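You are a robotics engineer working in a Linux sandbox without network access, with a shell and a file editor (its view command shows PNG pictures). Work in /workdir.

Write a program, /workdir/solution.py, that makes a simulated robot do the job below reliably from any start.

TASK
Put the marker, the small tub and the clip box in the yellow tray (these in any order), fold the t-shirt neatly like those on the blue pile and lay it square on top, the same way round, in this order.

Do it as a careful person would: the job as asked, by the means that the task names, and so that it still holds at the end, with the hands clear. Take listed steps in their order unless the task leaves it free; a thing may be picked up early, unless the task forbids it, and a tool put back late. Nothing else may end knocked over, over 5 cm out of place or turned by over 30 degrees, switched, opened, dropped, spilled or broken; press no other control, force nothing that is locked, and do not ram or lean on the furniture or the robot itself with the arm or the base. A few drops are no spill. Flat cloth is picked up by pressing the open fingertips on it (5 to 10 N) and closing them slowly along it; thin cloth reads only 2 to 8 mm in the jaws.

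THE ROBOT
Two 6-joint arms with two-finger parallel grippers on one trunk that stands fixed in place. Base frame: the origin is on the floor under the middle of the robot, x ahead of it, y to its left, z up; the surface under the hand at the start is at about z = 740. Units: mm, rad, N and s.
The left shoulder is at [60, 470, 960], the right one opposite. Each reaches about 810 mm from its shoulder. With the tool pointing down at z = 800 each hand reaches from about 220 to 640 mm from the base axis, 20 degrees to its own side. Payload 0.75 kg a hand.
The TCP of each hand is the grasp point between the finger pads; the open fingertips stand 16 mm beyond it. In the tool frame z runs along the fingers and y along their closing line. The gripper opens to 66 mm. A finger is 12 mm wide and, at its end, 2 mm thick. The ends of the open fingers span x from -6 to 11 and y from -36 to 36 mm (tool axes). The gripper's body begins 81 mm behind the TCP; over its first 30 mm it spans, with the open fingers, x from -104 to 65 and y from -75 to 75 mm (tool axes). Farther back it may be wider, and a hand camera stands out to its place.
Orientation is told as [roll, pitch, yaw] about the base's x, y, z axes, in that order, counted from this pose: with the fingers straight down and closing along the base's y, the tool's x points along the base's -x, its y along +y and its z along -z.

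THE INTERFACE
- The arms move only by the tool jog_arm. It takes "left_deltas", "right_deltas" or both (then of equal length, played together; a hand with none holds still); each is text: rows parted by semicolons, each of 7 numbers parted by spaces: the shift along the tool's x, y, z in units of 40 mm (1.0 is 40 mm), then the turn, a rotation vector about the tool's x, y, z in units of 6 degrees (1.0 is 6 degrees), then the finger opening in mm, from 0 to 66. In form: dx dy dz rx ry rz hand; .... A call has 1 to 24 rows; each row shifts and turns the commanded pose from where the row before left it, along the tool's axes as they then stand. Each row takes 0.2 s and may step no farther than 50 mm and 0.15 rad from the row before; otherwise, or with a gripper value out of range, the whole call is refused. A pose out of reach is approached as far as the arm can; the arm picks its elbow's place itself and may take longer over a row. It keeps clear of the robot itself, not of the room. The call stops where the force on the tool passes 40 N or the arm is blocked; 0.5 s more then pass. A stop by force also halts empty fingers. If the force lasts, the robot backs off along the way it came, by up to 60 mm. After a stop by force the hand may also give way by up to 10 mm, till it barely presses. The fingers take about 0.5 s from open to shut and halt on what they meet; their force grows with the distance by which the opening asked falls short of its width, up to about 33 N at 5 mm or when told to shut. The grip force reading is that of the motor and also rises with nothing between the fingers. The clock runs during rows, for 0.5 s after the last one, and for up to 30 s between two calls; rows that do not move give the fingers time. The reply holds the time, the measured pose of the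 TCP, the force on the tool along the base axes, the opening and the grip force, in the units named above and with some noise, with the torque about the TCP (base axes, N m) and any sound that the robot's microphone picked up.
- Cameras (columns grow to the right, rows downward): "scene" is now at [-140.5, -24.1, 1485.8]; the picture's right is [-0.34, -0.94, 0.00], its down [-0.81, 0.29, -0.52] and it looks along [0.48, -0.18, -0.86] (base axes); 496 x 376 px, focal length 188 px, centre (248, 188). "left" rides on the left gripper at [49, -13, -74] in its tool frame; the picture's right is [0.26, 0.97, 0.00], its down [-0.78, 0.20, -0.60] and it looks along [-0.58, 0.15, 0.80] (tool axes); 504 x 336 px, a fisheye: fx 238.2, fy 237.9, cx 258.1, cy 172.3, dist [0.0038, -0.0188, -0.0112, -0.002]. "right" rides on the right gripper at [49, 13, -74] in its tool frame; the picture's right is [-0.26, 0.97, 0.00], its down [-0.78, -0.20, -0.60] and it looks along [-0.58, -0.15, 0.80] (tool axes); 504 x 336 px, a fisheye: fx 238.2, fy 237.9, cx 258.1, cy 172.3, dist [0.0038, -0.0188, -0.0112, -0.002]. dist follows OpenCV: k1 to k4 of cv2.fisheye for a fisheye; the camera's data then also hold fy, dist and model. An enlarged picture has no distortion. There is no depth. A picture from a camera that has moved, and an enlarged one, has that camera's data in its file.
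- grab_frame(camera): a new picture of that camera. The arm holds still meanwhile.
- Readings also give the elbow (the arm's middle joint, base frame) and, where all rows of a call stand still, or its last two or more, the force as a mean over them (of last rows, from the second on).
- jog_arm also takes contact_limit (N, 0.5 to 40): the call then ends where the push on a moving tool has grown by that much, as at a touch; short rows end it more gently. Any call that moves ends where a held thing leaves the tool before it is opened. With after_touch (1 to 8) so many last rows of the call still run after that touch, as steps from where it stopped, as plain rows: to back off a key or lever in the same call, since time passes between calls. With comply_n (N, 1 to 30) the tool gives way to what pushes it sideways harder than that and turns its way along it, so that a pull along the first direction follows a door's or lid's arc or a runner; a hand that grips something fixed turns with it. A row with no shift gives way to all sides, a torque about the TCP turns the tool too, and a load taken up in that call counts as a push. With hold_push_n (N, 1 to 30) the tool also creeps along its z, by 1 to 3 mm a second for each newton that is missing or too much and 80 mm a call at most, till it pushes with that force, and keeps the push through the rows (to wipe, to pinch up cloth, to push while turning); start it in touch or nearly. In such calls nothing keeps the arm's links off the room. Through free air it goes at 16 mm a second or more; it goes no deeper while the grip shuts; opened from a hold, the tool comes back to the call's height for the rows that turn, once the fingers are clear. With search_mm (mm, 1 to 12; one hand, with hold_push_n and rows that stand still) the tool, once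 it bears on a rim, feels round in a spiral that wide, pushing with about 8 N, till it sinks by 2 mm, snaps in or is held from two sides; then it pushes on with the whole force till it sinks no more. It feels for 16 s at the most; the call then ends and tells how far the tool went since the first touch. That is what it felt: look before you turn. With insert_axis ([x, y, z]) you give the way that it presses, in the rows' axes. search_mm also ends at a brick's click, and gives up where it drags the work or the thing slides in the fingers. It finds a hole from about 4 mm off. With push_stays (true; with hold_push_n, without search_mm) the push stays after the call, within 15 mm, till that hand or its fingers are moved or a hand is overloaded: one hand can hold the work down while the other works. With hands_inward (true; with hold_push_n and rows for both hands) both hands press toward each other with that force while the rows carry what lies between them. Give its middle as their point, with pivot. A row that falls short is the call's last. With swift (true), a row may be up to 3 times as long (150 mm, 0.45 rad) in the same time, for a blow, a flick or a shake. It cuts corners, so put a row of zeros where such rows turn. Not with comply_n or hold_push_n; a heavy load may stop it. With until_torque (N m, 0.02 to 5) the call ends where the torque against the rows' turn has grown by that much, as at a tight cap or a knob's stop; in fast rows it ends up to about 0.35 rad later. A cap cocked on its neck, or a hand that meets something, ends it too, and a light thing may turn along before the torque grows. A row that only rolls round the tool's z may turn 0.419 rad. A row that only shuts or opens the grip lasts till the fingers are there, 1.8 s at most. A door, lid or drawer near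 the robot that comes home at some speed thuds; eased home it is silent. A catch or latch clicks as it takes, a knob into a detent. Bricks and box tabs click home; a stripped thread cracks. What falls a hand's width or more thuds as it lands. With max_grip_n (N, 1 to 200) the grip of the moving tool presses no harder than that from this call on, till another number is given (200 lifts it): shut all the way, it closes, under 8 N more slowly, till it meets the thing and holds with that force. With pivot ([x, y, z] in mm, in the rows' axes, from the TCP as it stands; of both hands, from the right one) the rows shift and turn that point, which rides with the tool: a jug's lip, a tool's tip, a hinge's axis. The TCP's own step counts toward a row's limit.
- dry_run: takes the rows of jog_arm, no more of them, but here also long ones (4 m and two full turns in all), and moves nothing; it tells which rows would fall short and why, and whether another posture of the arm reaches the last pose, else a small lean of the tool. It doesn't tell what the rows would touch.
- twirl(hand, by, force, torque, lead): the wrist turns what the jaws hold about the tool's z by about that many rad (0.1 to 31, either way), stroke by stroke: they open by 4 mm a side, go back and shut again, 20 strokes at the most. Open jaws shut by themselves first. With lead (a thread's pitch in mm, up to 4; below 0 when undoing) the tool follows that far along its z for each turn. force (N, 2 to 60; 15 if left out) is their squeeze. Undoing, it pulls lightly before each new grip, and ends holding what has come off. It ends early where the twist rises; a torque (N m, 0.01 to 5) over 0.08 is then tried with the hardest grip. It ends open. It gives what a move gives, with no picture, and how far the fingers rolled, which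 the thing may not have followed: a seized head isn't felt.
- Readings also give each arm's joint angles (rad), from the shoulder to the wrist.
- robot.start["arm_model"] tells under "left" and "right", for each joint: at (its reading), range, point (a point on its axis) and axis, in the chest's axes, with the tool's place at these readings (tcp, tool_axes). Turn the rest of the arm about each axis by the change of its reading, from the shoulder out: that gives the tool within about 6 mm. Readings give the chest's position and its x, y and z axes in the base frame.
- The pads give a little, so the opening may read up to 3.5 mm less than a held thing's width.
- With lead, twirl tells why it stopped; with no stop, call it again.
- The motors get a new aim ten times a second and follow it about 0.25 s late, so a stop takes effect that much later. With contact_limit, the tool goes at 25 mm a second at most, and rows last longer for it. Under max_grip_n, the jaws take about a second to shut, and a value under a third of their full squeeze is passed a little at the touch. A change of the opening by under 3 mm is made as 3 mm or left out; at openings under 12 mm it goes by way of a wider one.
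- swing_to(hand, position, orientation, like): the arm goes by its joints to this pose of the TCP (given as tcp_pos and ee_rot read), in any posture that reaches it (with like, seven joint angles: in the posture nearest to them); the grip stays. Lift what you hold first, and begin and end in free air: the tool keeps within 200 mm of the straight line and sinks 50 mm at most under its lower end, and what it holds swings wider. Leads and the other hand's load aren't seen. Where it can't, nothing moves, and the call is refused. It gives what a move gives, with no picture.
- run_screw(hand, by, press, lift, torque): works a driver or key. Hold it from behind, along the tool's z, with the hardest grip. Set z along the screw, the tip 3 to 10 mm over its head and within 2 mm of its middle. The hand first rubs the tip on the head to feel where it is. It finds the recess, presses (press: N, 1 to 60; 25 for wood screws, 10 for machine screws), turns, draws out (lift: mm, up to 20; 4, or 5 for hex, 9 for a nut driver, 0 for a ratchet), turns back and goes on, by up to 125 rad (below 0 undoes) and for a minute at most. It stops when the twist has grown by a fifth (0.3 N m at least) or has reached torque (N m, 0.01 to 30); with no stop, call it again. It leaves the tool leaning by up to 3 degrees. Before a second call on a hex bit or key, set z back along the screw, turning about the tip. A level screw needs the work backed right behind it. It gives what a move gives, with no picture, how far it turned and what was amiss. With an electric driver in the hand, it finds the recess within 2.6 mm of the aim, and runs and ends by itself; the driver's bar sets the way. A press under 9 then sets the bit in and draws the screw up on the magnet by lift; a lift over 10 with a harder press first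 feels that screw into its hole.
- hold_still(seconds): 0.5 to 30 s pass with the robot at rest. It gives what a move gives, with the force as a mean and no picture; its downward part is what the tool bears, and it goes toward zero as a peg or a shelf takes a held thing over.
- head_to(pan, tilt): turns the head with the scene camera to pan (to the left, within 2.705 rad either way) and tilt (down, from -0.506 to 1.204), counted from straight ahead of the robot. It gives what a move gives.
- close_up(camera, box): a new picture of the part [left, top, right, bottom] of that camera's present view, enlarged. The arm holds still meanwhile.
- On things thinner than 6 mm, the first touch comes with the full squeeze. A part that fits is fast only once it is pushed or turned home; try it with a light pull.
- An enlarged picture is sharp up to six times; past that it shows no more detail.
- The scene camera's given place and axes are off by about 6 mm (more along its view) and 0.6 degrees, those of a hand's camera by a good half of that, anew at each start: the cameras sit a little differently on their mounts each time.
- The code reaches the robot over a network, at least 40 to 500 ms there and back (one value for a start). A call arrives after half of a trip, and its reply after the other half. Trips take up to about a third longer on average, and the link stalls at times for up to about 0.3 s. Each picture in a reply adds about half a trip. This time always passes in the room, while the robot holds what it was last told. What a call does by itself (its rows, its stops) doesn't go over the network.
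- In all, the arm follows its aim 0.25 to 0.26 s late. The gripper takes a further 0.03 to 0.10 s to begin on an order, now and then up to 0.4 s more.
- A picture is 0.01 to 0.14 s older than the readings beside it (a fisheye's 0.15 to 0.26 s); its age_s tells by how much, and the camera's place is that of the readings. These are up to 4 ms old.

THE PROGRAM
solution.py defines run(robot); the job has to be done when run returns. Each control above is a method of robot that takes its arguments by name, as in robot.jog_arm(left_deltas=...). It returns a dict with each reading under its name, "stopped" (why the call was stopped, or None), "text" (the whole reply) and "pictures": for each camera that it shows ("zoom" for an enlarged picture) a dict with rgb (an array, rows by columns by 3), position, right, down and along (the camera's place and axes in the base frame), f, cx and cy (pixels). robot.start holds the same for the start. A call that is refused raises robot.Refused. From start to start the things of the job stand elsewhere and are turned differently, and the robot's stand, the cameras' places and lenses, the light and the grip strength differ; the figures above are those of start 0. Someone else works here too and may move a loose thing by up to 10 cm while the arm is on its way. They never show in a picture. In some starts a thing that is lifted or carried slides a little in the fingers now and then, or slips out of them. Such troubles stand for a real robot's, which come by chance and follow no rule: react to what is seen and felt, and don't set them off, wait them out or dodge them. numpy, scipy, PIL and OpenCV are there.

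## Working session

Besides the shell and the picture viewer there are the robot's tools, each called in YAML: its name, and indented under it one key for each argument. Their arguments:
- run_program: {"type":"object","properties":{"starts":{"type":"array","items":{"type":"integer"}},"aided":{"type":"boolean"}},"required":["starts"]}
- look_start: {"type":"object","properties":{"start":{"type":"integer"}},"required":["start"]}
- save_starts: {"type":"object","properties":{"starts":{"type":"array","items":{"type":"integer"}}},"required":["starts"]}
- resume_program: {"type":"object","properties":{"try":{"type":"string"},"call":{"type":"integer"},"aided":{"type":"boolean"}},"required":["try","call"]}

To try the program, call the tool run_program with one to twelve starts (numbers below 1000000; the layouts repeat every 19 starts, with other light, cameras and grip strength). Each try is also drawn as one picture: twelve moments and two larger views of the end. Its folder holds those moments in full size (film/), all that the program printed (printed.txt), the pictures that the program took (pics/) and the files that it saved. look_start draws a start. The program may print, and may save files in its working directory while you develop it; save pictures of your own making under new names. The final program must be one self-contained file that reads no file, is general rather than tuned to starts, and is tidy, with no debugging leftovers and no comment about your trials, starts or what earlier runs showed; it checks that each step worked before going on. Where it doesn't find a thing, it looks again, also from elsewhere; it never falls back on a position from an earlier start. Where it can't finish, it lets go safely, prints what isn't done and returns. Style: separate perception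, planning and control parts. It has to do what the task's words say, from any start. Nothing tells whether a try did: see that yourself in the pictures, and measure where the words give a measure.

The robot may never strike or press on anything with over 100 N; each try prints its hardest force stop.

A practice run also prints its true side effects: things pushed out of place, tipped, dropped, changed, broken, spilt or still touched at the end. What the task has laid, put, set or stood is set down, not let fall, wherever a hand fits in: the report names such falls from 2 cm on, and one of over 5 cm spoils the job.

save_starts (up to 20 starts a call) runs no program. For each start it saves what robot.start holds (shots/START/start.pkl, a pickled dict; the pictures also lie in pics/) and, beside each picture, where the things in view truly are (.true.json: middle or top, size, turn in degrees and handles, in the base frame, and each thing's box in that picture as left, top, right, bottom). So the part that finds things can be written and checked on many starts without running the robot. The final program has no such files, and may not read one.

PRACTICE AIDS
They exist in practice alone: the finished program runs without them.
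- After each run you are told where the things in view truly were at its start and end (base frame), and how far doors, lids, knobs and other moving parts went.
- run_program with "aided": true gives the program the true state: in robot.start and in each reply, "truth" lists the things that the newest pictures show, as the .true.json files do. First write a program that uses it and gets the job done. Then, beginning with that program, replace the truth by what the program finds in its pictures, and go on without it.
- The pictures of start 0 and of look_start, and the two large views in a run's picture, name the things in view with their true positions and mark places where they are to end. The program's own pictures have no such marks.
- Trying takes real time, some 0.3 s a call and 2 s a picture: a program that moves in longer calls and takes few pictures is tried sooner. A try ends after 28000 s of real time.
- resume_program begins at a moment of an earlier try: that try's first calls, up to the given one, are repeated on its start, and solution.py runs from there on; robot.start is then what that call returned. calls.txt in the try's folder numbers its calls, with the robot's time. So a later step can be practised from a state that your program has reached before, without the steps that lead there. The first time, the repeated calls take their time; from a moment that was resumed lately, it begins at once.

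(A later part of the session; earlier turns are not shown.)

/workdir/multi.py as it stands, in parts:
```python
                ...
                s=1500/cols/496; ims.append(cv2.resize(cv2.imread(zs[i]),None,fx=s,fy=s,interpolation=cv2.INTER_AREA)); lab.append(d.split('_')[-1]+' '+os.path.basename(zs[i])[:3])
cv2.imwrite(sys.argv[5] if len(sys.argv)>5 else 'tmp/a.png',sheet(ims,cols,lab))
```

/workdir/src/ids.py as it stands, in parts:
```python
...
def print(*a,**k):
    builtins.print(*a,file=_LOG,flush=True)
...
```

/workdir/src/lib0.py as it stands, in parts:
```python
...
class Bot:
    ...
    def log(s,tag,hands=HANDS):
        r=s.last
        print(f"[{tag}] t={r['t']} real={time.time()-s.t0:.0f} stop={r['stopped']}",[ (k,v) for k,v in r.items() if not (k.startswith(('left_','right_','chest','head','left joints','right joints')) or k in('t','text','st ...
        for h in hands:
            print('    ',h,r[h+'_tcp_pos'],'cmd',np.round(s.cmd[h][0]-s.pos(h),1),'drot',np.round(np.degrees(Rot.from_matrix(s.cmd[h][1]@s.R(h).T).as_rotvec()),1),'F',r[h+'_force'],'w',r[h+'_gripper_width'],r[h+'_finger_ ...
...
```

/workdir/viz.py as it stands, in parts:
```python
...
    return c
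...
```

```bash
cd /workdir; cat > cal1.py <<'EOF'
import json,numpy as np,sys,time
from viz import *
from scipy.optimize import least_squares
from scipy.spatial.transform import Rotation as Rot
np.set_printoptions(precision=1,suppress=True,linewidth=150)
X=(200,960);Y=(-1020,540);S=1.5
def grid():
    xs=np.arange(X[1],X[0],-S); ys=np.arange(Y[1],Y[0],-S)
    gx,gy=np.meshgrid(xs,ys,indexing='ij'); return np.stack([gx,gy,np.full_like(gx,740)],-1)
G=grid()
def tablemask(rgb):
    f=cv2.GaussianBlur(rgb,(0,0),1).astype(np.float32); r,g,b=f[...,0],f[...,1],f[...,2]
    return (g>70)&(b<g*1.02)&(b>g*.5)&(r<g*1.3)&(r>g*.75)
def warp(c):
    u,v=project(c,G); h,w=c['rgb'].shape[:2]
    u=(u-.5).astype(np.float32);v=(v-.5).astype(np.float32)
    g=cv2.remap(np.log(c['rgb'][...,:2].astype(np.float32).mean(-1)+10),u,v,cv2.INTER_LINEAR)
    m=cv2.remap(cv2.erode(tablemask(c['rgb']).astype(np.uint8),np.ones((7,7))),u,v,cv2.INTER_NEAREST)>0
    m&=(u>2)&(v>2)&(u<w-3)&(v<h-3)&(G[...,0]>250)&(G[...,0]<900)&(G[...,1]>-985)&(G[...,1]<510)
    if c.get('model'):
        d=G-c['position']; m&=np.linalg.norm(d,axis=-1)<2.2*(c['position'][2]-740)
        m&=np.hypot(u-c['cx'],v-c['cy'])<225
    mf=m.astype(np.float32); bl=lambda s:cv2.GaussianBlur(g*mf,(0,0),s)/(cv2.GaussianBlur(mf,(0,0),s)+1e-4)
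    return np.clip(bl(1.3)-bl(6),-.03,.03)*mf,m
def moved(c,x,piv):
    R=Rot.from_rotvec(np.radians(x[:3])).as_matrix(); k=dict(c)
    for a in('right','down','along'): k[a]=R@c[a]
    k['position']=piv+R@(c['position']-piv)+x[3:]; return k
def register(c,ref,rm,piv,show=None):
    x=np.zeros(6)
    for it,sr in enumerate((26,8,4)):
        k=moved(c,x,piv); a,m=warp(k); H=22; P=[];Q=[]
        for i in range(H+sr,a.shape[0]-H-sr,18):
            for j in range(H+sr,a.shape[1]-H-sr,18):
                if m[i-H:i+H,j-H:j+H].mean()<.75 or rm[i-H:i+H,j-H:j+H].mean()<.75: continue
                s=cv2.matchTemplate(ref[i-H-sr:i+H+sr,j-H-sr:j+H+sr],a[i-H:i+H,j-H:j+H],cv2.TM_CCOEFF_NORMED)
                _,mx,_,(q,p)=cv2.minMaxLoc(s)
                if mx<.35 or p in(0,2*sr) or q in(0,2*sr): continue
                sub=lambda l,c,r:.5*(l-r)/(l-2*c+r)
                dp=p-sr+sub(*s[p-1:p+2,q]); dq=q-sr+sub(*s[p,q-1:q+2])
                P.append(G[i,j]); Q.append(G[i,j]-[dp*S,dq*S,0])
        if len(P)<8: return None,len(P),0
        P=np.array(P);Q=np.array(Q); d=P-k['position']; dc=np.stack([d@k[a_] for a_ in('right','down','along')],-1)
        def res(y):
            kk=moved(c,y,piv); d=dc@np.stack([kk[a_] for a_ in('right','down','along')])
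            E=kk['position']+d*((740-kk['position'][2])/d[:,2])[:,None]-Q
            return np.r_[E[:,:2].ravel(),y[3:]/15,y[:3]/5]
        for fs in ((10,3,1.5) if it==0 else (1.5,)): s=least_squares(res,x,loss='cauchy',f_scale=fs); x=s.x
        e=np.linalg.norm(s.fun[:-6].reshape(-1,2),axis=1)
    if show: cv2.imwrite(show,np.vstack([ref,warp(moved(c,x,piv))[0]])*4000+128)
    return x,(e<2.5).sum(),len(e)
def tcp_of(c,hand):
    sg=1 if hand=='left' else -1
    A=np.array([[.2551*sg,.9668,0],[-.7813,.2*sg,-.5912],[0,0,0]]);A[2]=np.cross(A[0],A[1])
    R=np.stack([c['right'],c['down'],c['along']],1)@A
    return c['position']-R@[49,-13*sg,-74],R
if __name__=='__main__':
    d='runs/003_start0/pics/'
    ref=np.zeros(G.shape[:2],np.float32); rm=np.zeros(G.shape[:2],bool)
    for n in ('012_zoom','011_zoom','013_zoom','014_zoom'):
        a,m=warp(load(d+n+'.png')); ref[m]=a[m]; rm|=m
    for st in (0,5,8):
        for f in sorted(glob.glob(f'runs/005_start{st}/pics/*left.png')):
            c=load(f); p,R=tcp_of(c,'left')
            if p[2]<810: continue
            x,n,N=register(c,ref,rm,p,'tmp/a.png' if '000' in f and st==0 else None)
            print(st,f[-12:-9],p,np.degrees(Rot.from_matrix(R@np.diag([-1,1,-1])).as_euler('xyz')),x,None if x is None else R.T@x[:3],n,N)
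EOF
time python3 cal1.py
```

```text
0 000 [ 355.8  224.9 1073.3] [0.5 0.1 0.1] [  2.5  -1.7   1.  -11.7 -15.9  -2.5] [-2.5 -1.7 -1.1] 100 102
0 007 [490.6 227.2 924. ] [ -0.   -0.4 -29.2] [  2.8  -1.4   0.1 -16.5 -16.2  -3.4] [-3.2  0.1 -0.1] 110 118
0 011 [493.4 228.5 827.6] [ -0.   -1.1 -29.3] [  2.8  -1.4  -0.3 -17.  -19.   -1.6] [-3.1  0.2  0.3] 34 37
0 018 [487.5 231.2 844. ] [ -0.3   2.  -29.1] [  2.9  -1.4  -0.3 -17.2 -18.9  -1.3] [-3.3  0.2  0.2] 33 35
0 022 [372.2 228.4 860.1] [  0.1   1.  -29.1] [  2.   -1.6  -0.7 -13.  -16.7  -2.9] [-2.6 -0.5  0.6] 12 13
0 028 [372.8 227.7 861.1] [  0.5   1.2 -28.9] [  2.2  -1.9  -0.6 -12.9 -18.2  -2.8] [-2.8 -0.6  0.5] 23 24
0 031 [515.8  88.7 911.1] [  -0.1   -6.  -104.6] [  2.4  -1.8   1.5 -16.6  -9.3 -12.6] [-1.3  2.7 -1.4] 48 55
0 036 [518.8  82.6 837.7] [  -0.4   -6.  -104.7] [  2.   -2.5   0.6 -15.9 -11.3  -9.8] [-1.9  2.6 -0.4] 26 26
0 044 [511.7  89.7 825.8] [  -2.3   -5.4 -104.8] [  1.8  -1.9   0.1 -13.6 -10.8  -5.3] [-1.4  2.2 -0.1] 12 13
0 047 [372.3 125.2 845.2] [ -1.3  -4.9 -88.9] [ 0.6 -2.6 -1.7 -8.6 -9.8 -8.6] [-2.4  0.6  1.9] 11 14
0 053 [367.7 127.2 848.8] [ -1.5  -4.8 -88.7] [  1.6  -2.5  -1.  -11.7 -13.4  -6.3] [-2.4  1.5  1.2] 21 23
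0 056 [634.2 178.7 907.8] [ -0.3 -24.3 -49.8] [  2.4  -1.2   0.8 -20.8 -16.5  -8.4] [-2.5  1.   0.3] 78 82
0 060 [647.1 165.8 815.9] [ -0.2 -24.2 -49.6] [  2.2  -1.   -0.1 -22.  -16.4  -5.1] [-1.9  1.   1. ] 19 22
0 069 [639.3 167.8 823.3] [ -1.4 -22.3 -49.4] [  2.9  -1.4   0.6 -21.5 -19.1  -6.7] [-3.   1.3  0.5] 18 20
0 073 [309.2 168.4 842.7] [ -0.8 -23.5 -88.4] None None 3 0
0 079 [309.5 168.  857.3] [ -0.5 -24.  -89. ] None None 7 0
0 083 [346.  277.4 829.9] [-1.  -1.6  0.8] [  0.6  -1.3  -2.6 -15.6 -14.6   0.1] [-0.5 -1.3  2.6] 12 12
0 092 [377.6 515.5 875.9] [-1.5  0.4  0.7] None None 1 0
5 000 [ 369.3  193.8 1010.1] [0.3 0.1 0.1] [  0.6  -0.1  -3.5 -11.6  -5.1  -1.8] [-0.6 -0.1  3.5] 119 124
5 007 [509.7 207.1 928.2] [ -0.   -0.7 -30.1] [  0.9   0.3  -3.1 -12.7  -9.6   0.3] [-0.6  0.7  3.1] 104 108
5 011 [510.7 205.8 827.1] [ -0.   -1.  -30.1] [  0.3   0.4  -3.6 -13.7  -7.3   3.2] [0.  0.5 3.6] 34 36
5 018 [507.1 210.8 842.4] [ -0.4   1.9 -30.2] [  0.4   0.8  -3.3 -12.7  -8.9   3.1] [-0.   0.9  3.3] 40 41
5 023 [394.2 204.8 860.2] [  0.1   1.  -29.9] [ 0.3  0.2 -3.3 -9.3 -6.  -0.2] [-0.2  0.3  3.3] 17 19
5 029 [393.1 207.1 863.2] [  0.3   1.2 -29.7] [  0.4  -0.4  -3.5 -11.1  -6.3  -1.2] [-0.6 -0.2  3.5] 22 22
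5 032 [515.6 114.7 917.3] [  0.2  -0.6 -89.7] [ 0.2  0.2 -3.5 -7.5 -4.5 -1.4] [0.3 0.2 3.5] 41 44
5 035 [516.8 115.8 815.4] [  0.4  -0.7 -89.8] None None 5 0
5 045 [513.4 119.7 828.5] [ -2.2   1.  -90. ] [-0.5  1.1 -3.6 -3.6 -6.4  1.1] [ 1.  -0.4  3.6] 9 9
5 050 [397.6  99.7 849.1] [ -1.1   1.1 -88.9] [ 0.8 -0.9 -3.  -7.8 -7.8 -3.4] [-1.   0.9  3. ] 15 15
5 056 [397.6 100.5 851.3] [ -1.2   1.2 -89. ] [ 0.7 -0.5 -3.3 -6.3 -6.6 -3.2] [-0.6  0.8  3.3] 16 20
5 059 [640.  126.3 899.4] [  7.8 -50.4 -79.1] [  1.   -2.6  -2.4 -14.   -9.   -9.6] [0.1 0.  3.7] 28 28
5 062 [653.6  98.2 814.9] [  7.9 -50.5 -79. ] None None 3 0
5 072 [642.6 103.7 853.4] [  5.1 -49.2 -76.3] None None 2 0
5 077 [332.  145.1 844.6] [  9.2 -50.3 -89.6] None None 0 0
5 083 [331.7 145.  863. ] [  7.1 -49.9 -88. ] None None 0 0
5 087 [368.  255.4 829.2] [-0.3 -0.8  1.5] [ -0.3  -0.1  -4.2 -11.1  -5.6  -0.4] [ 0.4 -0.1  4.2] 13 13
5 097 [372.4 511.7 881.3] [-1.1  0.6  1.2] None None 0 0
8 000 [ 261.5  127.4 1081.7] [ 0.6 -0.   0.2] [ -2.9   1.8   2.5 -16.6  -9.3   0.1] [ 2.9  1.8 -2.5] 146 160
8 007 [508.3 239.7 924.8] [ -0.5   0.2 -26.7] [ -3.4   1.    3.8 -23.1 -12.3   3.5] [ 3.5 -0.7 -3.8] 97 107
8 010 [511.1 238.8 827. ] [ -0.5  -0.7 -26.7] [ -3.6   0.8   3.8 -20.9 -11.    4.3] [ 3.5 -0.9 -3.9] 33 37
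8 017 [504.7 242.  842. ] [ -0.7   2.1 -26.8] [ -3.5   0.6   3.8 -20.7 -11.1   1.1] [ 3.5 -1.1 -3.6] 34 37
8 021 [376.1 206.1 855. ] [ -0.2   1.2 -26.4] [ -3.6  -0.3   4.1 -21.   -9.    0.3] [ 3.2 -1.9 -4. ] 9 9
8 027 [372.3 206.8 857.8] [  0.2   1.5 -26.4] [-12.8   0.6   0.2 -14.7  27.9  -3.4] [11.7 -5.1  0.1] 8 10
8 029 [497.6  80.6 912.6] [   0.1   -0.8 -128.3] [ -4.   -3.4   1.6 -11.4  -7.1 -33.6] [-5.2 -1.  -1.5] 19 27
8 033 [497.5  80.8 815.2] [   0.    -0.7 -128.6] None None 2 0
8 040 [492.2  83.7 827.9] [  -2.9   -0.6 -128.7] None None 4 0
8 044 [377.3  99.1 849.2] [ -1.3   0.8 -89.9] None None 6 0
8 050 [378.2  97.4 851.2] [ -1.4   1.  -89.8] [ -1.1  -0.4   6.2 -26.    2.2  16.7] [-0.3 -1.3 -6.1] 15 20
8 053 [600.1 136.1 905.7] [ -0.7 -28.2 -74.3] [ -3.5   1.2   2.7 -18.4  -4.9  -2.1] [ 0.5 -3.1 -3.3] 59 61
8 056 [610.1 115.  815. ] [ -0.8 -28.4 -74.3] [-7.2  8.9  3.9  7.1 -3.5 11.2] [ 7.4 -4.7 -8.3] 8 12
8 063 [603.1 116.8 818.8] [ -2.8 -26.7 -73.3] [ -5.2   2.1   2.4 -11.   -0.7   0.1] [ 2.  -4.6 -3.5] 11 11
8 066 [314.2 145.  843.2] [ -1.  -28.  -89.2] None None 0 0
8 072 [310.8 148.4 854. ] [ -1.4 -27.5 -89.2] None None 1 0
8 076 [351.9 254.8 829.3] [-0.3 -0.2  0.1] [ -3.2   0.8   4.5 -18.9 -14.1   5.5] [ 3.2  0.8 -4.5] 13 15
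8 086 [376.2 512.2 877.1] [-1.3  1.1 -0.2] None None 2 0[ WARN:0@0.780] global loadsave.cpp:1063 imwrite_ Unsupported depth image for selected encoder is fallbacked to CV_8U.

real	0m10.925s
user	0m10.123s
sys	0m1.155s
```

View /workdir/tmp/a.png

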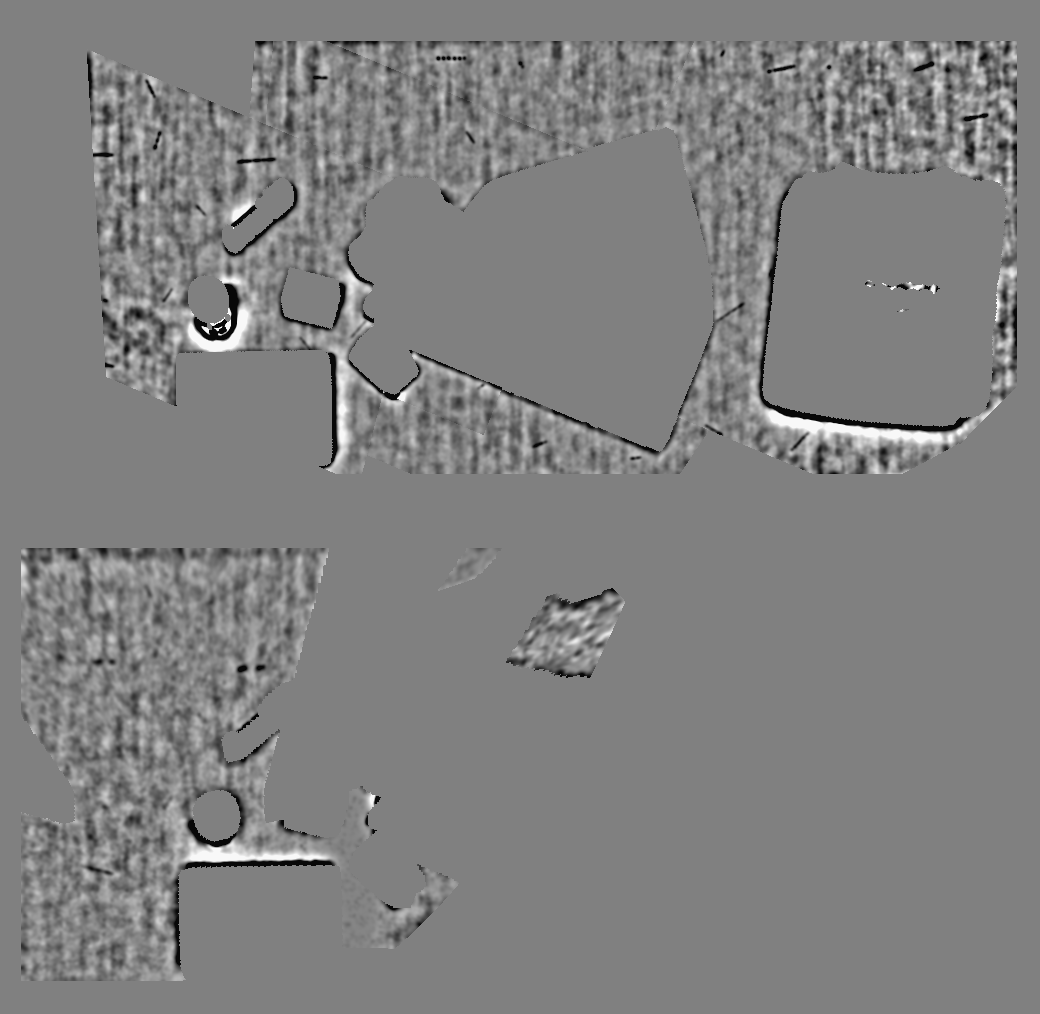

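```bash
cd /workdir && ls && cat src/lib0.py && cat src/st1.py && cat src/ids.py && cat mk.sh
```

```text
cal0.py
cal1.py
mk.sh
multi.py
pics
pics.py
runs
shots
solution.py
src
start0
tmp
viz.py
import time
import numpy as np
import cv2
from scipy.spatial.transform import Rotation as Rot

HANDS=('left','right')
R0=np.diag([-1.,1.,-1.])
SH={'left':np.array([60.,470,960]),'right':np.array([60.,-470,960])}
def rot(e): return Rot.from_euler('xyz',e).as_matrix()@R0
def eul(R): return Rot.from_matrix(R@R0).as_euler('xyz')
def Rz(a): return Rot.from_euler('z',a).as_matrix()
def tool(yaw=0.,tilt=0.,az=None):
    """yaw deg; tilt deg: fingers lean toward azimuth az (default yaw)."""
    az=yaw if az is None else az
    a=np.radians(az)
    return Rot.from_rotvec(np.radians(tilt)*np.array([np.sin(a),-np.cos(a),0])).as_matrix()@Rz(np.radians(yaw))@R0
def V(*a): return np.array(a,float)
class Bot:
    def __init__(s,robot):
        s.r=robot; s.last=robot.start; s.t0=time.time()
        s.cmd={h:[s.pos(h),s.R(h)] for h in HANDS}
        s.g={h:(66. if s.last[h+'_gripper_width']>60 else 0. if s.last[h+'_finger_force']>5 else s.last[h+'_gripper_width']) for h in HANDS}
    def pos(s,h): return np.array(s.last[h+'_tcp_pos'],float)
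    def R(s,h): return rot(s.last[h+'_ee_rot'])
    def log(s,tag,hands=HANDS):
        r=s.last
        print(f"[{tag}] t={r['t']} real={time.time()-s.t0:.0f} stop={r['stopped']}",[ (k,v) for k,v in r.items() if not (k.startswith(('left_','right_','chest','head','left joints','right joints')) or k in('t','text','stopped','pictures','truth'))])
        for h in hands:
            print('    ',h,r[h+'_tcp_pos'],'cmd',np.round(s.cmd[h][0]-s.pos(h),1),'drot',np.round(np.degrees(Rot.from_matrix(s.cmd[h][1]@s.R(h).T).as_rotvec()),1),'F',r[h+'_force'],'w',r[h+'_gripper_width'],r[h+'_finger_force'])
    def swing(s,h,p,R,like=None):
        kw={} if like is None else {'like':like}
        s.last=s.r.swing_to(hand=h,position=[float(x) for x in p],orientation=[float(x) for x in eul(R)],**kw)
        s.cmd[h]=[np.array(p,float),R]
    def play(s,tracks,**kw):
        n=len(next(iter(tracks.values())))
        for a in range(0,n,24):
            args={}
            for h,tr in tracks.items():
                p,R=s.cmd[h]; rows=[]
                for q,Q,g in tr[a:a+24]:
                    d=R.T@(q-p)/40; w=Rot.from_matrix(R.T@Q).as_rotvec()/np.radians(6)
                    rows.append(' '.join('%.5f'%x for x in (*d,*w))+' %.1f'%g); p,R=q,Q
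                args[h+'_deltas']=';'.join(rows); s.cmd[h]=[p,R]; s.g[h]=g
            s.last=s.r.jog_arm(**args,**kw)
            if s.last['stopped']:
                for h in tracks: s.cmd[h][0]=s.pos(h)
                return False
        return True
    def tracks(s,ways,step=40,turn=0.13):
        """ways: hand -> list of (pos|None,R|None[,grip])"""
        cur={h:(s.cmd[h][0],s.cmd[h][1],s.g[h]) for h in ways}; out={h:[] for h in ways}
        for k in range(len(next(iter(ways.values())))):
            nx={};n=1
            for h,w in ways.items():
                e=list(w[k])+[None]*2; p,R,g=cur[h]
                nx[h]=(p if e[0] is None else np.array(e[0],float),R if e[1] is None else e[1],g if e[2] is None else e[2])
                n=max(n,np.linalg.norm(nx[h][0]-p)/step,Rot.from_matrix(R.T@nx[h][1]).magnitude()/turn)
            n=int(np.ceil(n-1e-6))
            for h in ways:
                p,R,g=cur[h]; q,Q,G=nx[h]; w=Rot.from_matrix(R.T@Q).as_rotvec()
                for i in range(1,n+1): out[h].append((p+(q-p)*i/n,R@Rot.from_rotvec(w*i/n).as_matrix(),g+(G-g)*i/n))
            cur=nx
        return out
    def go(s,step=40,turn=0.13,kw={},**ways):
        return s.play(s.tracks(ways,step,turn),**kw)
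    def grip(s,hands,to,n=1,**kw):
        s.play({h:[(s.cmd[h][0],s.cmd[h][1],s.g[h]+(to-s.g[h])*(i+1)/n) for i in range(n)] for h in hands},**kw)
    def head(s,pan,tilt): s.last=s.r.head_to(pan=pan,tilt=tilt); s.cam=None
    def frame(s,cam='scene'):
        r=s.r.grab_frame(camera=cam)
        if cam=='scene': s.cam=r['pictures'][cam]
        s.truth=r.get('truth'); return r['pictures'][cam]
    def zoom(s,p,rad):
        if getattr(s,'cam',None) is None: s.frame()
        c=s.cam; d=np.array(p)-c['position']; z=d@c['along']
        u,v=c['cx']+c['f']*(d@c['right'])/z, c['cy']+c['f']*(d@c['down'])/z; w=c['f']*rad/z
        r=s.r.close_up(camera='scene',box=[int(max(0,u-w)),int(max(0,v-w*.76)),int(min(496,u+w)),int(min(376,v+w*.76))])
        s.truth=r.get('truth'); return r['pictures']['zoom']
    def shirt(s):
        for t in s.truth or []:
            if t['name']=='work t-shirt':
                print('   SHIRT',{k:v for k,v in t.items() if k not in('name','box')}); return t
def ik(h,p,R):
    w=np.array(p)-200*R[:,2]-SH[h]
    az=np.arctan2(w[1],w[0]); r=np.hypot(w[0],w[1]); d=np.hypot(r,w[2])
    dd=min(d,605.8)
    q2=np.arctan2(r,w[2])-np.arccos(np.clip((305.9**2+dd*dd-300**2)/(2*305.9*dd),-1,1))-0.1974
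    q4=np.pi-np.arccos(np.clip((305.9**2+300**2-dd*dd)/(2*305.9*300),-1,1))+0.1974
    F=Rz(az)@Rot.from_euler('y',q2+q4).as_matrix()
    q5,q6,q7=Rot.from_matrix(F.T@R).as_euler('ZYZ')
    return d,np.array([az,q2,q4,q5,q6,q7])
def azim(h,p): return np.degrees(np.arctan2(p[1]-SH[h][1],p[0]-SH[h][0]))
def wrap(a,m=360): return (a+m/2)%m-m/2
def lean(h,p,yaw,maxd=588,base=0):
    """least lean (about the closing line first) that reaches p"""
    best=None
    for a in range(-50,51,2):
        for r in range(-30,31,2):
            R=Rz(np.radians(yaw))@Rot.from_euler('y',-np.radians(a)).as_matrix()@Rot.from_euler('x',np.radians(r)).as_matrix()@R0
            d=np.linalg.norm(np.array(p)-200*R[:,2]-SH[h])
            c=max(0,d-maxd)*10+abs(a-base)*.3+abs(r)*2
            if best is None or c<best[0]: best=(c,R,a,r,d)
    print('   lean',h,np.round(p),round(yaw),best[2:]); return best[1]
def settle(b,n=2,tol=2.5,**t):
    for i in range(n):
        e={h:np.array(p)-b.pos(h) for h,p in t.items()}
        if max(np.linalg.norm(x) for x in e.values())<tol: break
        b.go(**{h:[(b.cmd[h][0]+e[h],None)] for h in t})
def thing(b,name,key='centre'):
    for t in b.truth or []:
        if t['name']==name and key in t: return t
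def stage1(b,robot):
    b.truth=robot.start['truth']
    b.swing('right',V(170,-750,1100),tool(-60))
    b.head(-0.15,0.85)
    for name,slot,z,op in (('small tub',(25,60),772,66),('clip box',(25,-45),762,66),('marker',(-38,0),759,45)):
        b.frame(); t=thing(b,name); T=thing(b,'yellow tray') or T
        tr=np.array(T['centre']); ty=np.radians(T['yaw']+90)
        p=np.array(t['centre']); p[2]=z
        yaw={'small tub':azim('left',p),'clip box':wrap(t['yaw']+45,180)-45,'marker':wrap(t['yaw']+45,180)-45}[name]
        R=lean('left',p,yaw)
        q=p+V(0,0,55)
        b.go(left=[(p-R[:,2]*40+V(0,0,130),R,op),(q,R)],step=49,turn=.145); settle(b,left=q,n=1)
        b.go(left=[(b.cmd['left'][0]+p-q,R)],step=15)
        b.grip(['left'],0,4,max_grip_n=15)
        g=tr+Rz(ty)@V(*slot,0); g[2]=z+4
        Q=R if name=='small tub' else Rz(ty+np.radians(-90-yaw))@R
        b.go(left=[(p+V(0,0,120),R),(g+V(0,0,110),Q),(g+V(0,0,15),Q)],step=49,turn=.145)
        b.go(left=[(b.cmd['left'][0]+V(0,0,-25),Q)],step=5,kw=dict(contact_limit=4))
        b.grip(['left'],min(66,b.last['left_gripper_width']+14),2)
        b.go(left=[(b.cmd['left'][0]+V(0,0,120),Q),(V(250,520,950),Q)],step=49)
    p=tr+Rz(ty)@V(0,108,0); p[2]=764; R=tool(np.degrees(ty))
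    b.go(left=[(p+V(0,0,80),R,30),(p,R)])
    b.grip(['left'],0,2,max_grip_n=200)
    q=p.copy(); q[1]=530; q[0]=400
    b.go(left=[(q,R)],step=25); b.grip(['left'],30,2)
    b.go(left=[(q+V(0,0,220),R)])
def auto(h,p,yaw,dmax=575,base=0):
    az=azim(h,p)
    for t in np.arange(base,130,1.):
        R=tool(yaw,t,az); d,q=ik(h,p,R)
        if d<=dmax and q[4]<2.0: break
    return R
def fly(b,step=40,base=0,kw={},**ways):
    """ways: hand -> list of (pos,yaw); the lean is chosen along the way"""
    cur={h:b.cmd[h][0] for h in ways}; out={h:[] for h in ways}
    for k in range(len(next(iter(ways.values())))):
        n=int(np.ceil(max(np.linalg.norm(np.array(w[k][0])-cur[h]) for h,w in ways.items())/step+1e-6))
        for h,w in ways.items():
            y0=w[max(k-1,0)][1]
            for i in range(1,n+1):
                p=cur[h]+(np.array(w[k][0])-cur[h])*i/n
                out[h].append((p,auto(h,p,y0+(w[k][1]-y0)*i/n,base=base)))
            cur[h]=np.array(w[k][0],float)
    return b.go(step=step+.1,turn=0.44 if kw.get('swift') else .145,kw=kw,**out)
def pinch(b,op=44,push=6,n=6,**t):
    """t: hand -> (xy, yaw, tilt)"""
    P={h:V(*v[0],758) for h,v in t.items()}; R={h:tool(v[1],v[2]) for h,v in t.items()}
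    P={h:P[h]-V(R[h][0,2],R[h][1,2],0)*16 for h in t}
    b.go(step=49,turn=.145,**{h:[(P[h]+V(0,0,130),R[h],op),(P[h]+V(0,0,25),R[h],op)] for h in t})
    settle(b,n=1,**{h:P[h]+V(0,0,25) for h in t})
    for h in t:
        b.go(step=6,kw=dict(contact_limit=4),**{h:[(b.cmd[h][0]+V(0,0,-45),None)]})
    b.log('touch',list(t))
    b.grip(list(t),0,n,hold_push_n=push); b.log('pinch',list(t))
def release(b,hands,up=120,back=None):
    b.grip(hands,40,2)
    b.go(**{h:[(b.cmd[h][0]-b.cmd[h][1][:,2]*40+V(0,0,20),None),(b.cmd[h][0]-b.cmd[h][1][:,2]*60+V(0,0,up),None)] for h in hands})
PARK={'left':(V(130,720,1080),tool(50)),'right':(V(130,-720,1080),tool(-50))}
def park(b):
    b.go(step=140,turn=.4,kw=dict(swift=True),**{h:[(V(330,np.sign(p[1])*470,1050),tool(0)),(p,R)] for h,(p,R) in PARK.items()})
def survey(b):
    b.head(-0.15,0.85); b.frame(); b.zoom((520,-250,740),400); b.zoom((520,100,740),400); b.shirt()
IDS={0: [354.1, 222.8, 1072.1, 329.2, -130.4, 1048.8], 1: [305.0, 737.0, 983.3, 329.9, -128.7, 998.6], 2: [450.2, 300.6, 998.9, 283.9, -59.3, 1045.0], 3: [367.2, 200.7, 1031.5, 277.9, -83.5, 1074.4], 4: [417.5, 282.0, 1011.6, 330.4, -127.6, 1036.7], 5: [369.7, 194.3, 1008.8, 335.3, -113.4, 996.2], 6: [356.6, 218.8, 1002.2, 281.6, -70.2, 1080.9], 7: [385.3, 249.2, 1050.6, 282.7, -64.9, 1040.4], 8: [260.1, 128.5, 1080.5, 341.7, -92.0, 995.2], 9: [378.4, 177.3, 1003.9, 341.7, -93.5, 1040.7], 10: [356.9, 217.4, 1002.0, 279.7, -76.4, 1082.1], 11: [301.1, 187.9, 1089.4, 337.8, -105.3, 1031.4], 12: [359.2, 214.0, 1019.8, 341.0, -95.0, 1002.4], 13: [307.2, 177.3, 1090.3, 282.4, -65.7, 1086.2], 14: [358.5, 216.1, 993.2, 344.2, -82.5, 996.6], 15: [362.2, 208.7, 1004.9, 335.0, -114.7, 1001.7], 16: [406.9, 212.5, 993.4, 343.2, -87.0, 1009.6], 17: [354.7, 221.9, 1019.4, 278.6, -80.2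, 1084.8], 18: [300.9, 744.0, 1068.7, 333.3, -119.1, 985.3]}
import builtins
_LOG=open('log.txt','w')
def print(*a,**k):
    builtins.print(*a,file=_LOG,flush=True)
def start_id(robot):
    v=np.array(robot.start['left_tcp_pos']+robot.start['right_tcp_pos'])
    return min(IDS,key=lambda i:np.linalg.norm(v-IDS[i]))
#!/bin/bash
cd /workdir; cat "$@" > solution.py; python3 -c "import ast;ast.parse(open('solution.py').read())"
```

```bash
cd /workdir && cat viz.py pics.py multi.py cal1.py && cat src/e3.py | head -150
```

```text
import cv2, numpy as np, json, glob, os
def load(path):
    c=json.load(open(path.replace('.png','.json')))
    for k in ('position','right','down','along'): c[k]=np.array(c[k],float)
    c['rgb']=cv2.imread(path)[:,:,::-1].copy()
    return c
def project(c,P):
    d=np.asarray(P,float)-c['position']
    x,y,z=d@c['right'],d@c['down'],d@c['along']
    if c.get('model')=='fisheye':
        r=np.hypot(x,y)+1e-9; th=np.arctan2(r,z); k=c['dist']
        td=th*(1+k[0]*th**2+k[1]*th**4+k[2]*th**6+k[3]*th**8)
        u=c['cx']+c['f']*td*x/r; v=c['cy']+c['fy']*td*y/r
        bad=th>1.25
    else:
        bad=z<=1; z=np.where(bad,1,z)
        u=c['cx']+c['f']*x/z; v=c['cy']+c['f']*y/z
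    return np.where(bad,-99,u),np.where(bad,-99,v)
def top(cams,z=740,X=(100,1050),Y=(-1100,600),s=1.25,grid=True):
    xs=np.arange(X[1],X[0],-s); ys=np.arange(Y[1],Y[0],-s)
    gx,gy=np.meshgrid(xs,ys,indexing='ij')
    P=np.stack([gx,gy,np.full_like(gx,z)],-1)
    out=np.zeros(gx.shape+(3,),np.uint8)
    for c in cams:
        u,v=project(c,P); h,w=c['rgb'].shape[:2]
        im=cv2.remap(c['rgb'],(u-.5).astype(np.float32),(v-.5).astype(np.float32),cv2.INTER_CUBIC)
        ok=(u>1)&(v>1)&(u<w-1)&(v<h-1)
        out[ok]=im[ok]
    out=out[:,:,::-1].copy()
    if grid:
        o=out.copy()
        for x in range(-1000,1200,100):
            if X[0]<=x<=X[1]:
                r=int((X[1]-x)/s); cv2.line(o,(0,r),(o.shape[1],r),(0,0,255),1); cv2.putText(out,str(x),(0,r-2),0,.4,(0,0,255),1)
        for y in range(-1200,1200,100):
            if Y[0]<=y<=Y[1]:
                r=int((Y[1]-y)/s); cv2.line(o,(r,0),(r,o.shape[0]),(0,0,255),1); cv2.putText(out,str(y),(r+2,12),0,.4,(0,0,255),1)
        out=cv2.addWeighted(o,.25,out,.75,0)
    return out
def sheet(ims,cols=2,labels=None):
    h=max(i.shape[0] for i in ims); w=max(i.shape[1] for i in ims)
    rows=(len(ims)+cols-1)//cols
    out=np.zeros((rows*h,cols*w,3),np.uint8)
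    for k,i in enumerate(ims):
        i=i.copy()
        if labels: cv2.putText(i,str(labels[k]),(5,i.shape[0]-8),0,.6,(0,255,255),2)
        out[k//cols*h:k//cols*h+i.shape[0],k%cols*w:k%cols*w+i.shape[1]]=i
    return out
import sys,glob,cv2
from viz import *
d=sorted(glob.glob(f'runs/{sys.argv[1]}*'))[0]
cols=int(sys.argv[2]) if len(sys.argv)>2 else 3
fs=[f for f in sorted(glob.glob(d+'/pics/*.png')) if '/000_' not in f]
if len(sys.argv)>3:
    sel=sys.argv[3]
    if sel in('zoom','scene','right','left'): fs=[f for f in fs if sel in os.path.basename(f)]
    else: fs=[f for f in fs if int(os.path.basename(f).split('_')[0]) in eval(sel)]
if len(sys.argv)>4: fs=eval('fs['+sys.argv[4]+']')
ims=[cv2.imread(f) for f in fs]
s=1500/cols/504
ims=[cv2.resize(i,None,fx=s,fy=s,interpolation=cv2.INTER_CUBIC if s>1 else cv2.INTER_AREA) for i in ims]
cv2.imwrite('tmp/a.png',sheet(ims,cols,[os.path.basename(f)[:-4] for f in fs]))
import sys,glob,cv2
from viz import *
# multi.py RUN hang|top|last
ds=sorted(glob.glob(f'runs/{sys.argv[1]}*'),key=lambda d:int(''.join(c for c in d.split('start')[-1].split('_')[0] if c.isdigit()) or 0))
mode=sys.argv[2]; cols=int(sys.argv[3]) if len(sys.argv)>3 else 3
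ims=[];lab=[]
for d in ds:
    zs=sorted(glob.glob(d+'/pics/*zoom.png'))
    if mode=='top':
        k=eval(sys.argv[4]) if len(sys.argv)>4 else [-2,-1]
        try: ims.append(top([load(zs[i]) for i in k],X=(150,950),Y=(-650,550),s=1200*cols/1500)); lab.append(d.split('_')[-1])
        except IndexError: pass
    else:
        for i in eval(mode):
            if -len(zs)<=i<len(zs):
                s=1500/cols/496; ims.append(cv2.resize(cv2.imread(zs[i]),None,fx=s,fy=s,interpolation=cv2.INTER_AREA)); lab.append(d.split('_')[-1]+' '+os.path.basename(zs[i])[:3])
cv2.imwrite(sys.argv[5] if len(sys.argv)>5 else 'tmp/a.png',sheet(ims,cols,lab))
import json,numpy as np,sys,time
from viz import *
from scipy.optimize import least_squares
from scipy.spatial.transform import Rotation as Rot
np.set_printoptions(precision=1,suppress=True,linewidth=150)
X=(200,960);Y=(-1020,540);S=1.5
def grid():
    xs=np.arange(X[1],X[0],-S); ys=np.arange(Y[1],Y[0],-S)
    gx,gy=np.meshgrid(xs,ys,indexing='ij'); return np.stack([gx,gy,np.full_like(gx,740)],-1)
G=grid()
def tablemask(rgb):
    f=cv2.GaussianBlur(rgb,(0,0),1).astype(np.float32); r,g,b=f[...,0],f[...,1],f[...,2]
    return (g>70)&(b<g*1.02)&(b>g*.5)&(r<g*1.3)&(r>g*.75)
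def warp(c):
    u,v=project(c,G); h,w=c['rgb'].shape[:2]
    u=(u-.5).astype(np.float32);v=(v-.5).astype(np.float32)
    g=cv2.remap(np.log(c['rgb'][...,:2].astype(np.float32).mean(-1)+10),u,v,cv2.INTER_LINEAR)
    m=cv2.remap(cv2.erode(tablemask(c['rgb']).astype(np.uint8),np.ones((7,7))),u,v,cv2.INTER_NEAREST)>0
    m&=(u>2)&(v>2)&(u<w-3)&(v<h-3)&(G[...,0]>250)&(G[...,0]<900)&(G[...,1]>-985)&(G[...,1]<510)
    if c.get('model'):
        d=G-c['position']; m&=np.linalg.norm(d,axis=-1)<2.2*(c['position'][2]-740)
        m&=np.hypot(u-c['cx'],v-c['cy'])<225
    mf=m.astype(np.float32); bl=lambda s:cv2.GaussianBlur(g*mf,(0,0),s)/(cv2.GaussianBlur(mf,(0,0),s)+1e-4)
    return np.clip(bl(1.3)-bl(6),-.03,.03)*mf,m
def moved(c,x,piv):
    R=Rot.from_rotvec(np.radians(x[:3])).as_matrix(); k=dict(c)
    for a in('right','down','along'): k[a]=R@c[a]
    k['position']=piv+R@(c['position']-piv)+x[3:]; return k
def register(c,ref,rm,piv,show=None):
    x=np.zeros(6)
    for it,sr in enumerate((26,8,4)):
        k=moved(c,x,piv); a,m=warp(k); H=22; P=[];Q=[]
        for i in range(H+sr,a.shape[0]-H-sr,18):
            for j in range(H+sr,a.shape[1]-H-sr,18):
                if m[i-H:i+H,j-H:j+H].mean()<.75 or rm[i-H:i+H,j-H:j+H].mean()<.75: continue
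                s=cv2.matchTemplate(ref[i-H-sr:i+H+sr,j-H-sr:j+H+sr],a[i-H:i+H,j-H:j+H],cv2.TM_CCOEFF_NORMED)
                _,mx,_,(q,p)=cv2.minMaxLoc(s)
                if mx<.35 or p in(0,2*sr) or q in(0,2*sr): continue
                sub=lambda l,c,r:.5*(l-r)/(l-2*c+r)
                dp=p-sr+sub(*s[p-1:p+2,q]); dq=q-sr+sub(*s[p,q-1:q+2])
                P.append(G[i,j]); Q.append(G[i,j]-[dp*S,dq*S,0])
        if len(P)<8: return None,len(P),0
        P=np.array(P);Q=np.array(Q); d=P-k['position']; dc=np.stack([d@k[a_] for a_ in('right','down','along')],-1)
        def res(y):
            kk=moved(c,y,piv); d=dc@np.stack([kk[a_] for a_ in('right','down','along')])
            E=kk['position']+d*((740-kk['position'][2])/d[:,2])[:,None]-Q
            return np.r_[E[:,:2].ravel(),y[3:]/15,y[:3]/5]
        for fs in ((10,3,1.5) if it==0 else (1.5,)): s=least_squares(res,x,loss='cauchy',f_scale=fs); x=s.x
        e=np.linalg.norm(s.fun[:-6].reshape(-1,2),axis=1)
    if show: cv2.imwrite(show,np.vstack([ref,warp(moved(c,x,piv))[0]])*4000+128)
    return x,(e<2.5).sum(),len(e)
def tcp_of(c,hand):
    sg=1 if hand=='left' else -1
    A=np.array([[.2551*sg,.9668,0],[-.7813,.2*sg,-.5912],[0,0,0]]);A[2]=np.cross(A[0],A[1])
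    R=np.stack([c['right'],c['down'],c['along']],1)@A
    return c['position']-R@[49,-13*sg,-74],R
if __name__=='__main__':
    d='runs/003_start0/pics/'
    ref=np.zeros(G.shape[:2],np.float32); rm=np.zeros(G.shape[:2],bool)
    for n in ('012_zoom','011_zoom','013_zoom','014_zoom'):
        a,m=warp(load(d+n+'.png')); ref[m]=a[m]; rm|=m
    for st in (0,5,8):
        for f in sorted(glob.glob(f'runs/005_start{st}/pics/*left.png')):
            c=load(f); p,R=tcp_of(c,'left')
            if p[2]<810: continue
            x,n,N=register(c,ref,rm,p,'tmp/a.png' if '000' in f and st==0 else None)
            print(st,f[-12:-9],p,np.degrees(Rot.from_matrix(R@np.diag([-1,1,-1])).as_euler('xyz')),x,None if x is None else R.T@x[:3],n,N)
def run(robot):
    v=[0,2,3,4,6,7].index(start_id(robot))
    b=Bot(robot); stage1(b,robot)
    b.swing('right',V(330,-400,950),tool(0))
    pinch(b,left=((415,-8),-50,0),right=((322,-412),0,0))
    z=[1400,1400,1200,1400,1300,1480][v]; sp=[650,650,650,720,690,690][v]; y0=-110
    L=lambda x,z:(V(x,y0+sp/2,z),0); Rr=lambda x,z:(V(x,y0-sp/2,z),0)
    fly(b,left=[(V(430,20,950),-50),L(520,z)],right=[(V(340,-420,950),0),Rr(520,z)]); b.log('up')
    b.head(-0.15,0.55); b.frame(); b.zoom((520,y0,1100),520); b.shirt()
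    if v in(1,3,4):
        fly(b,step=140,kw=dict(swift=True),left=[L(400,z),L(540,z),L(400,z),L(540,z)],right=[Rr(400,z),Rr(540,z),Rr(400,z),Rr(540,z)])
        b.zoom((520,y0,1100),520); b.shirt()
    xs=[(650,1200),(620,1100),(300,830),(270,790)] if z>1200 else [(650,1200),(300,850),(270,790)]
    fly(b,left=[L(*a) for a in xs],right=[Rr(*a) for a in xs]); b.log('down')
    release(b,HANDS); park(b); b.log('parked'); survey(b)
```

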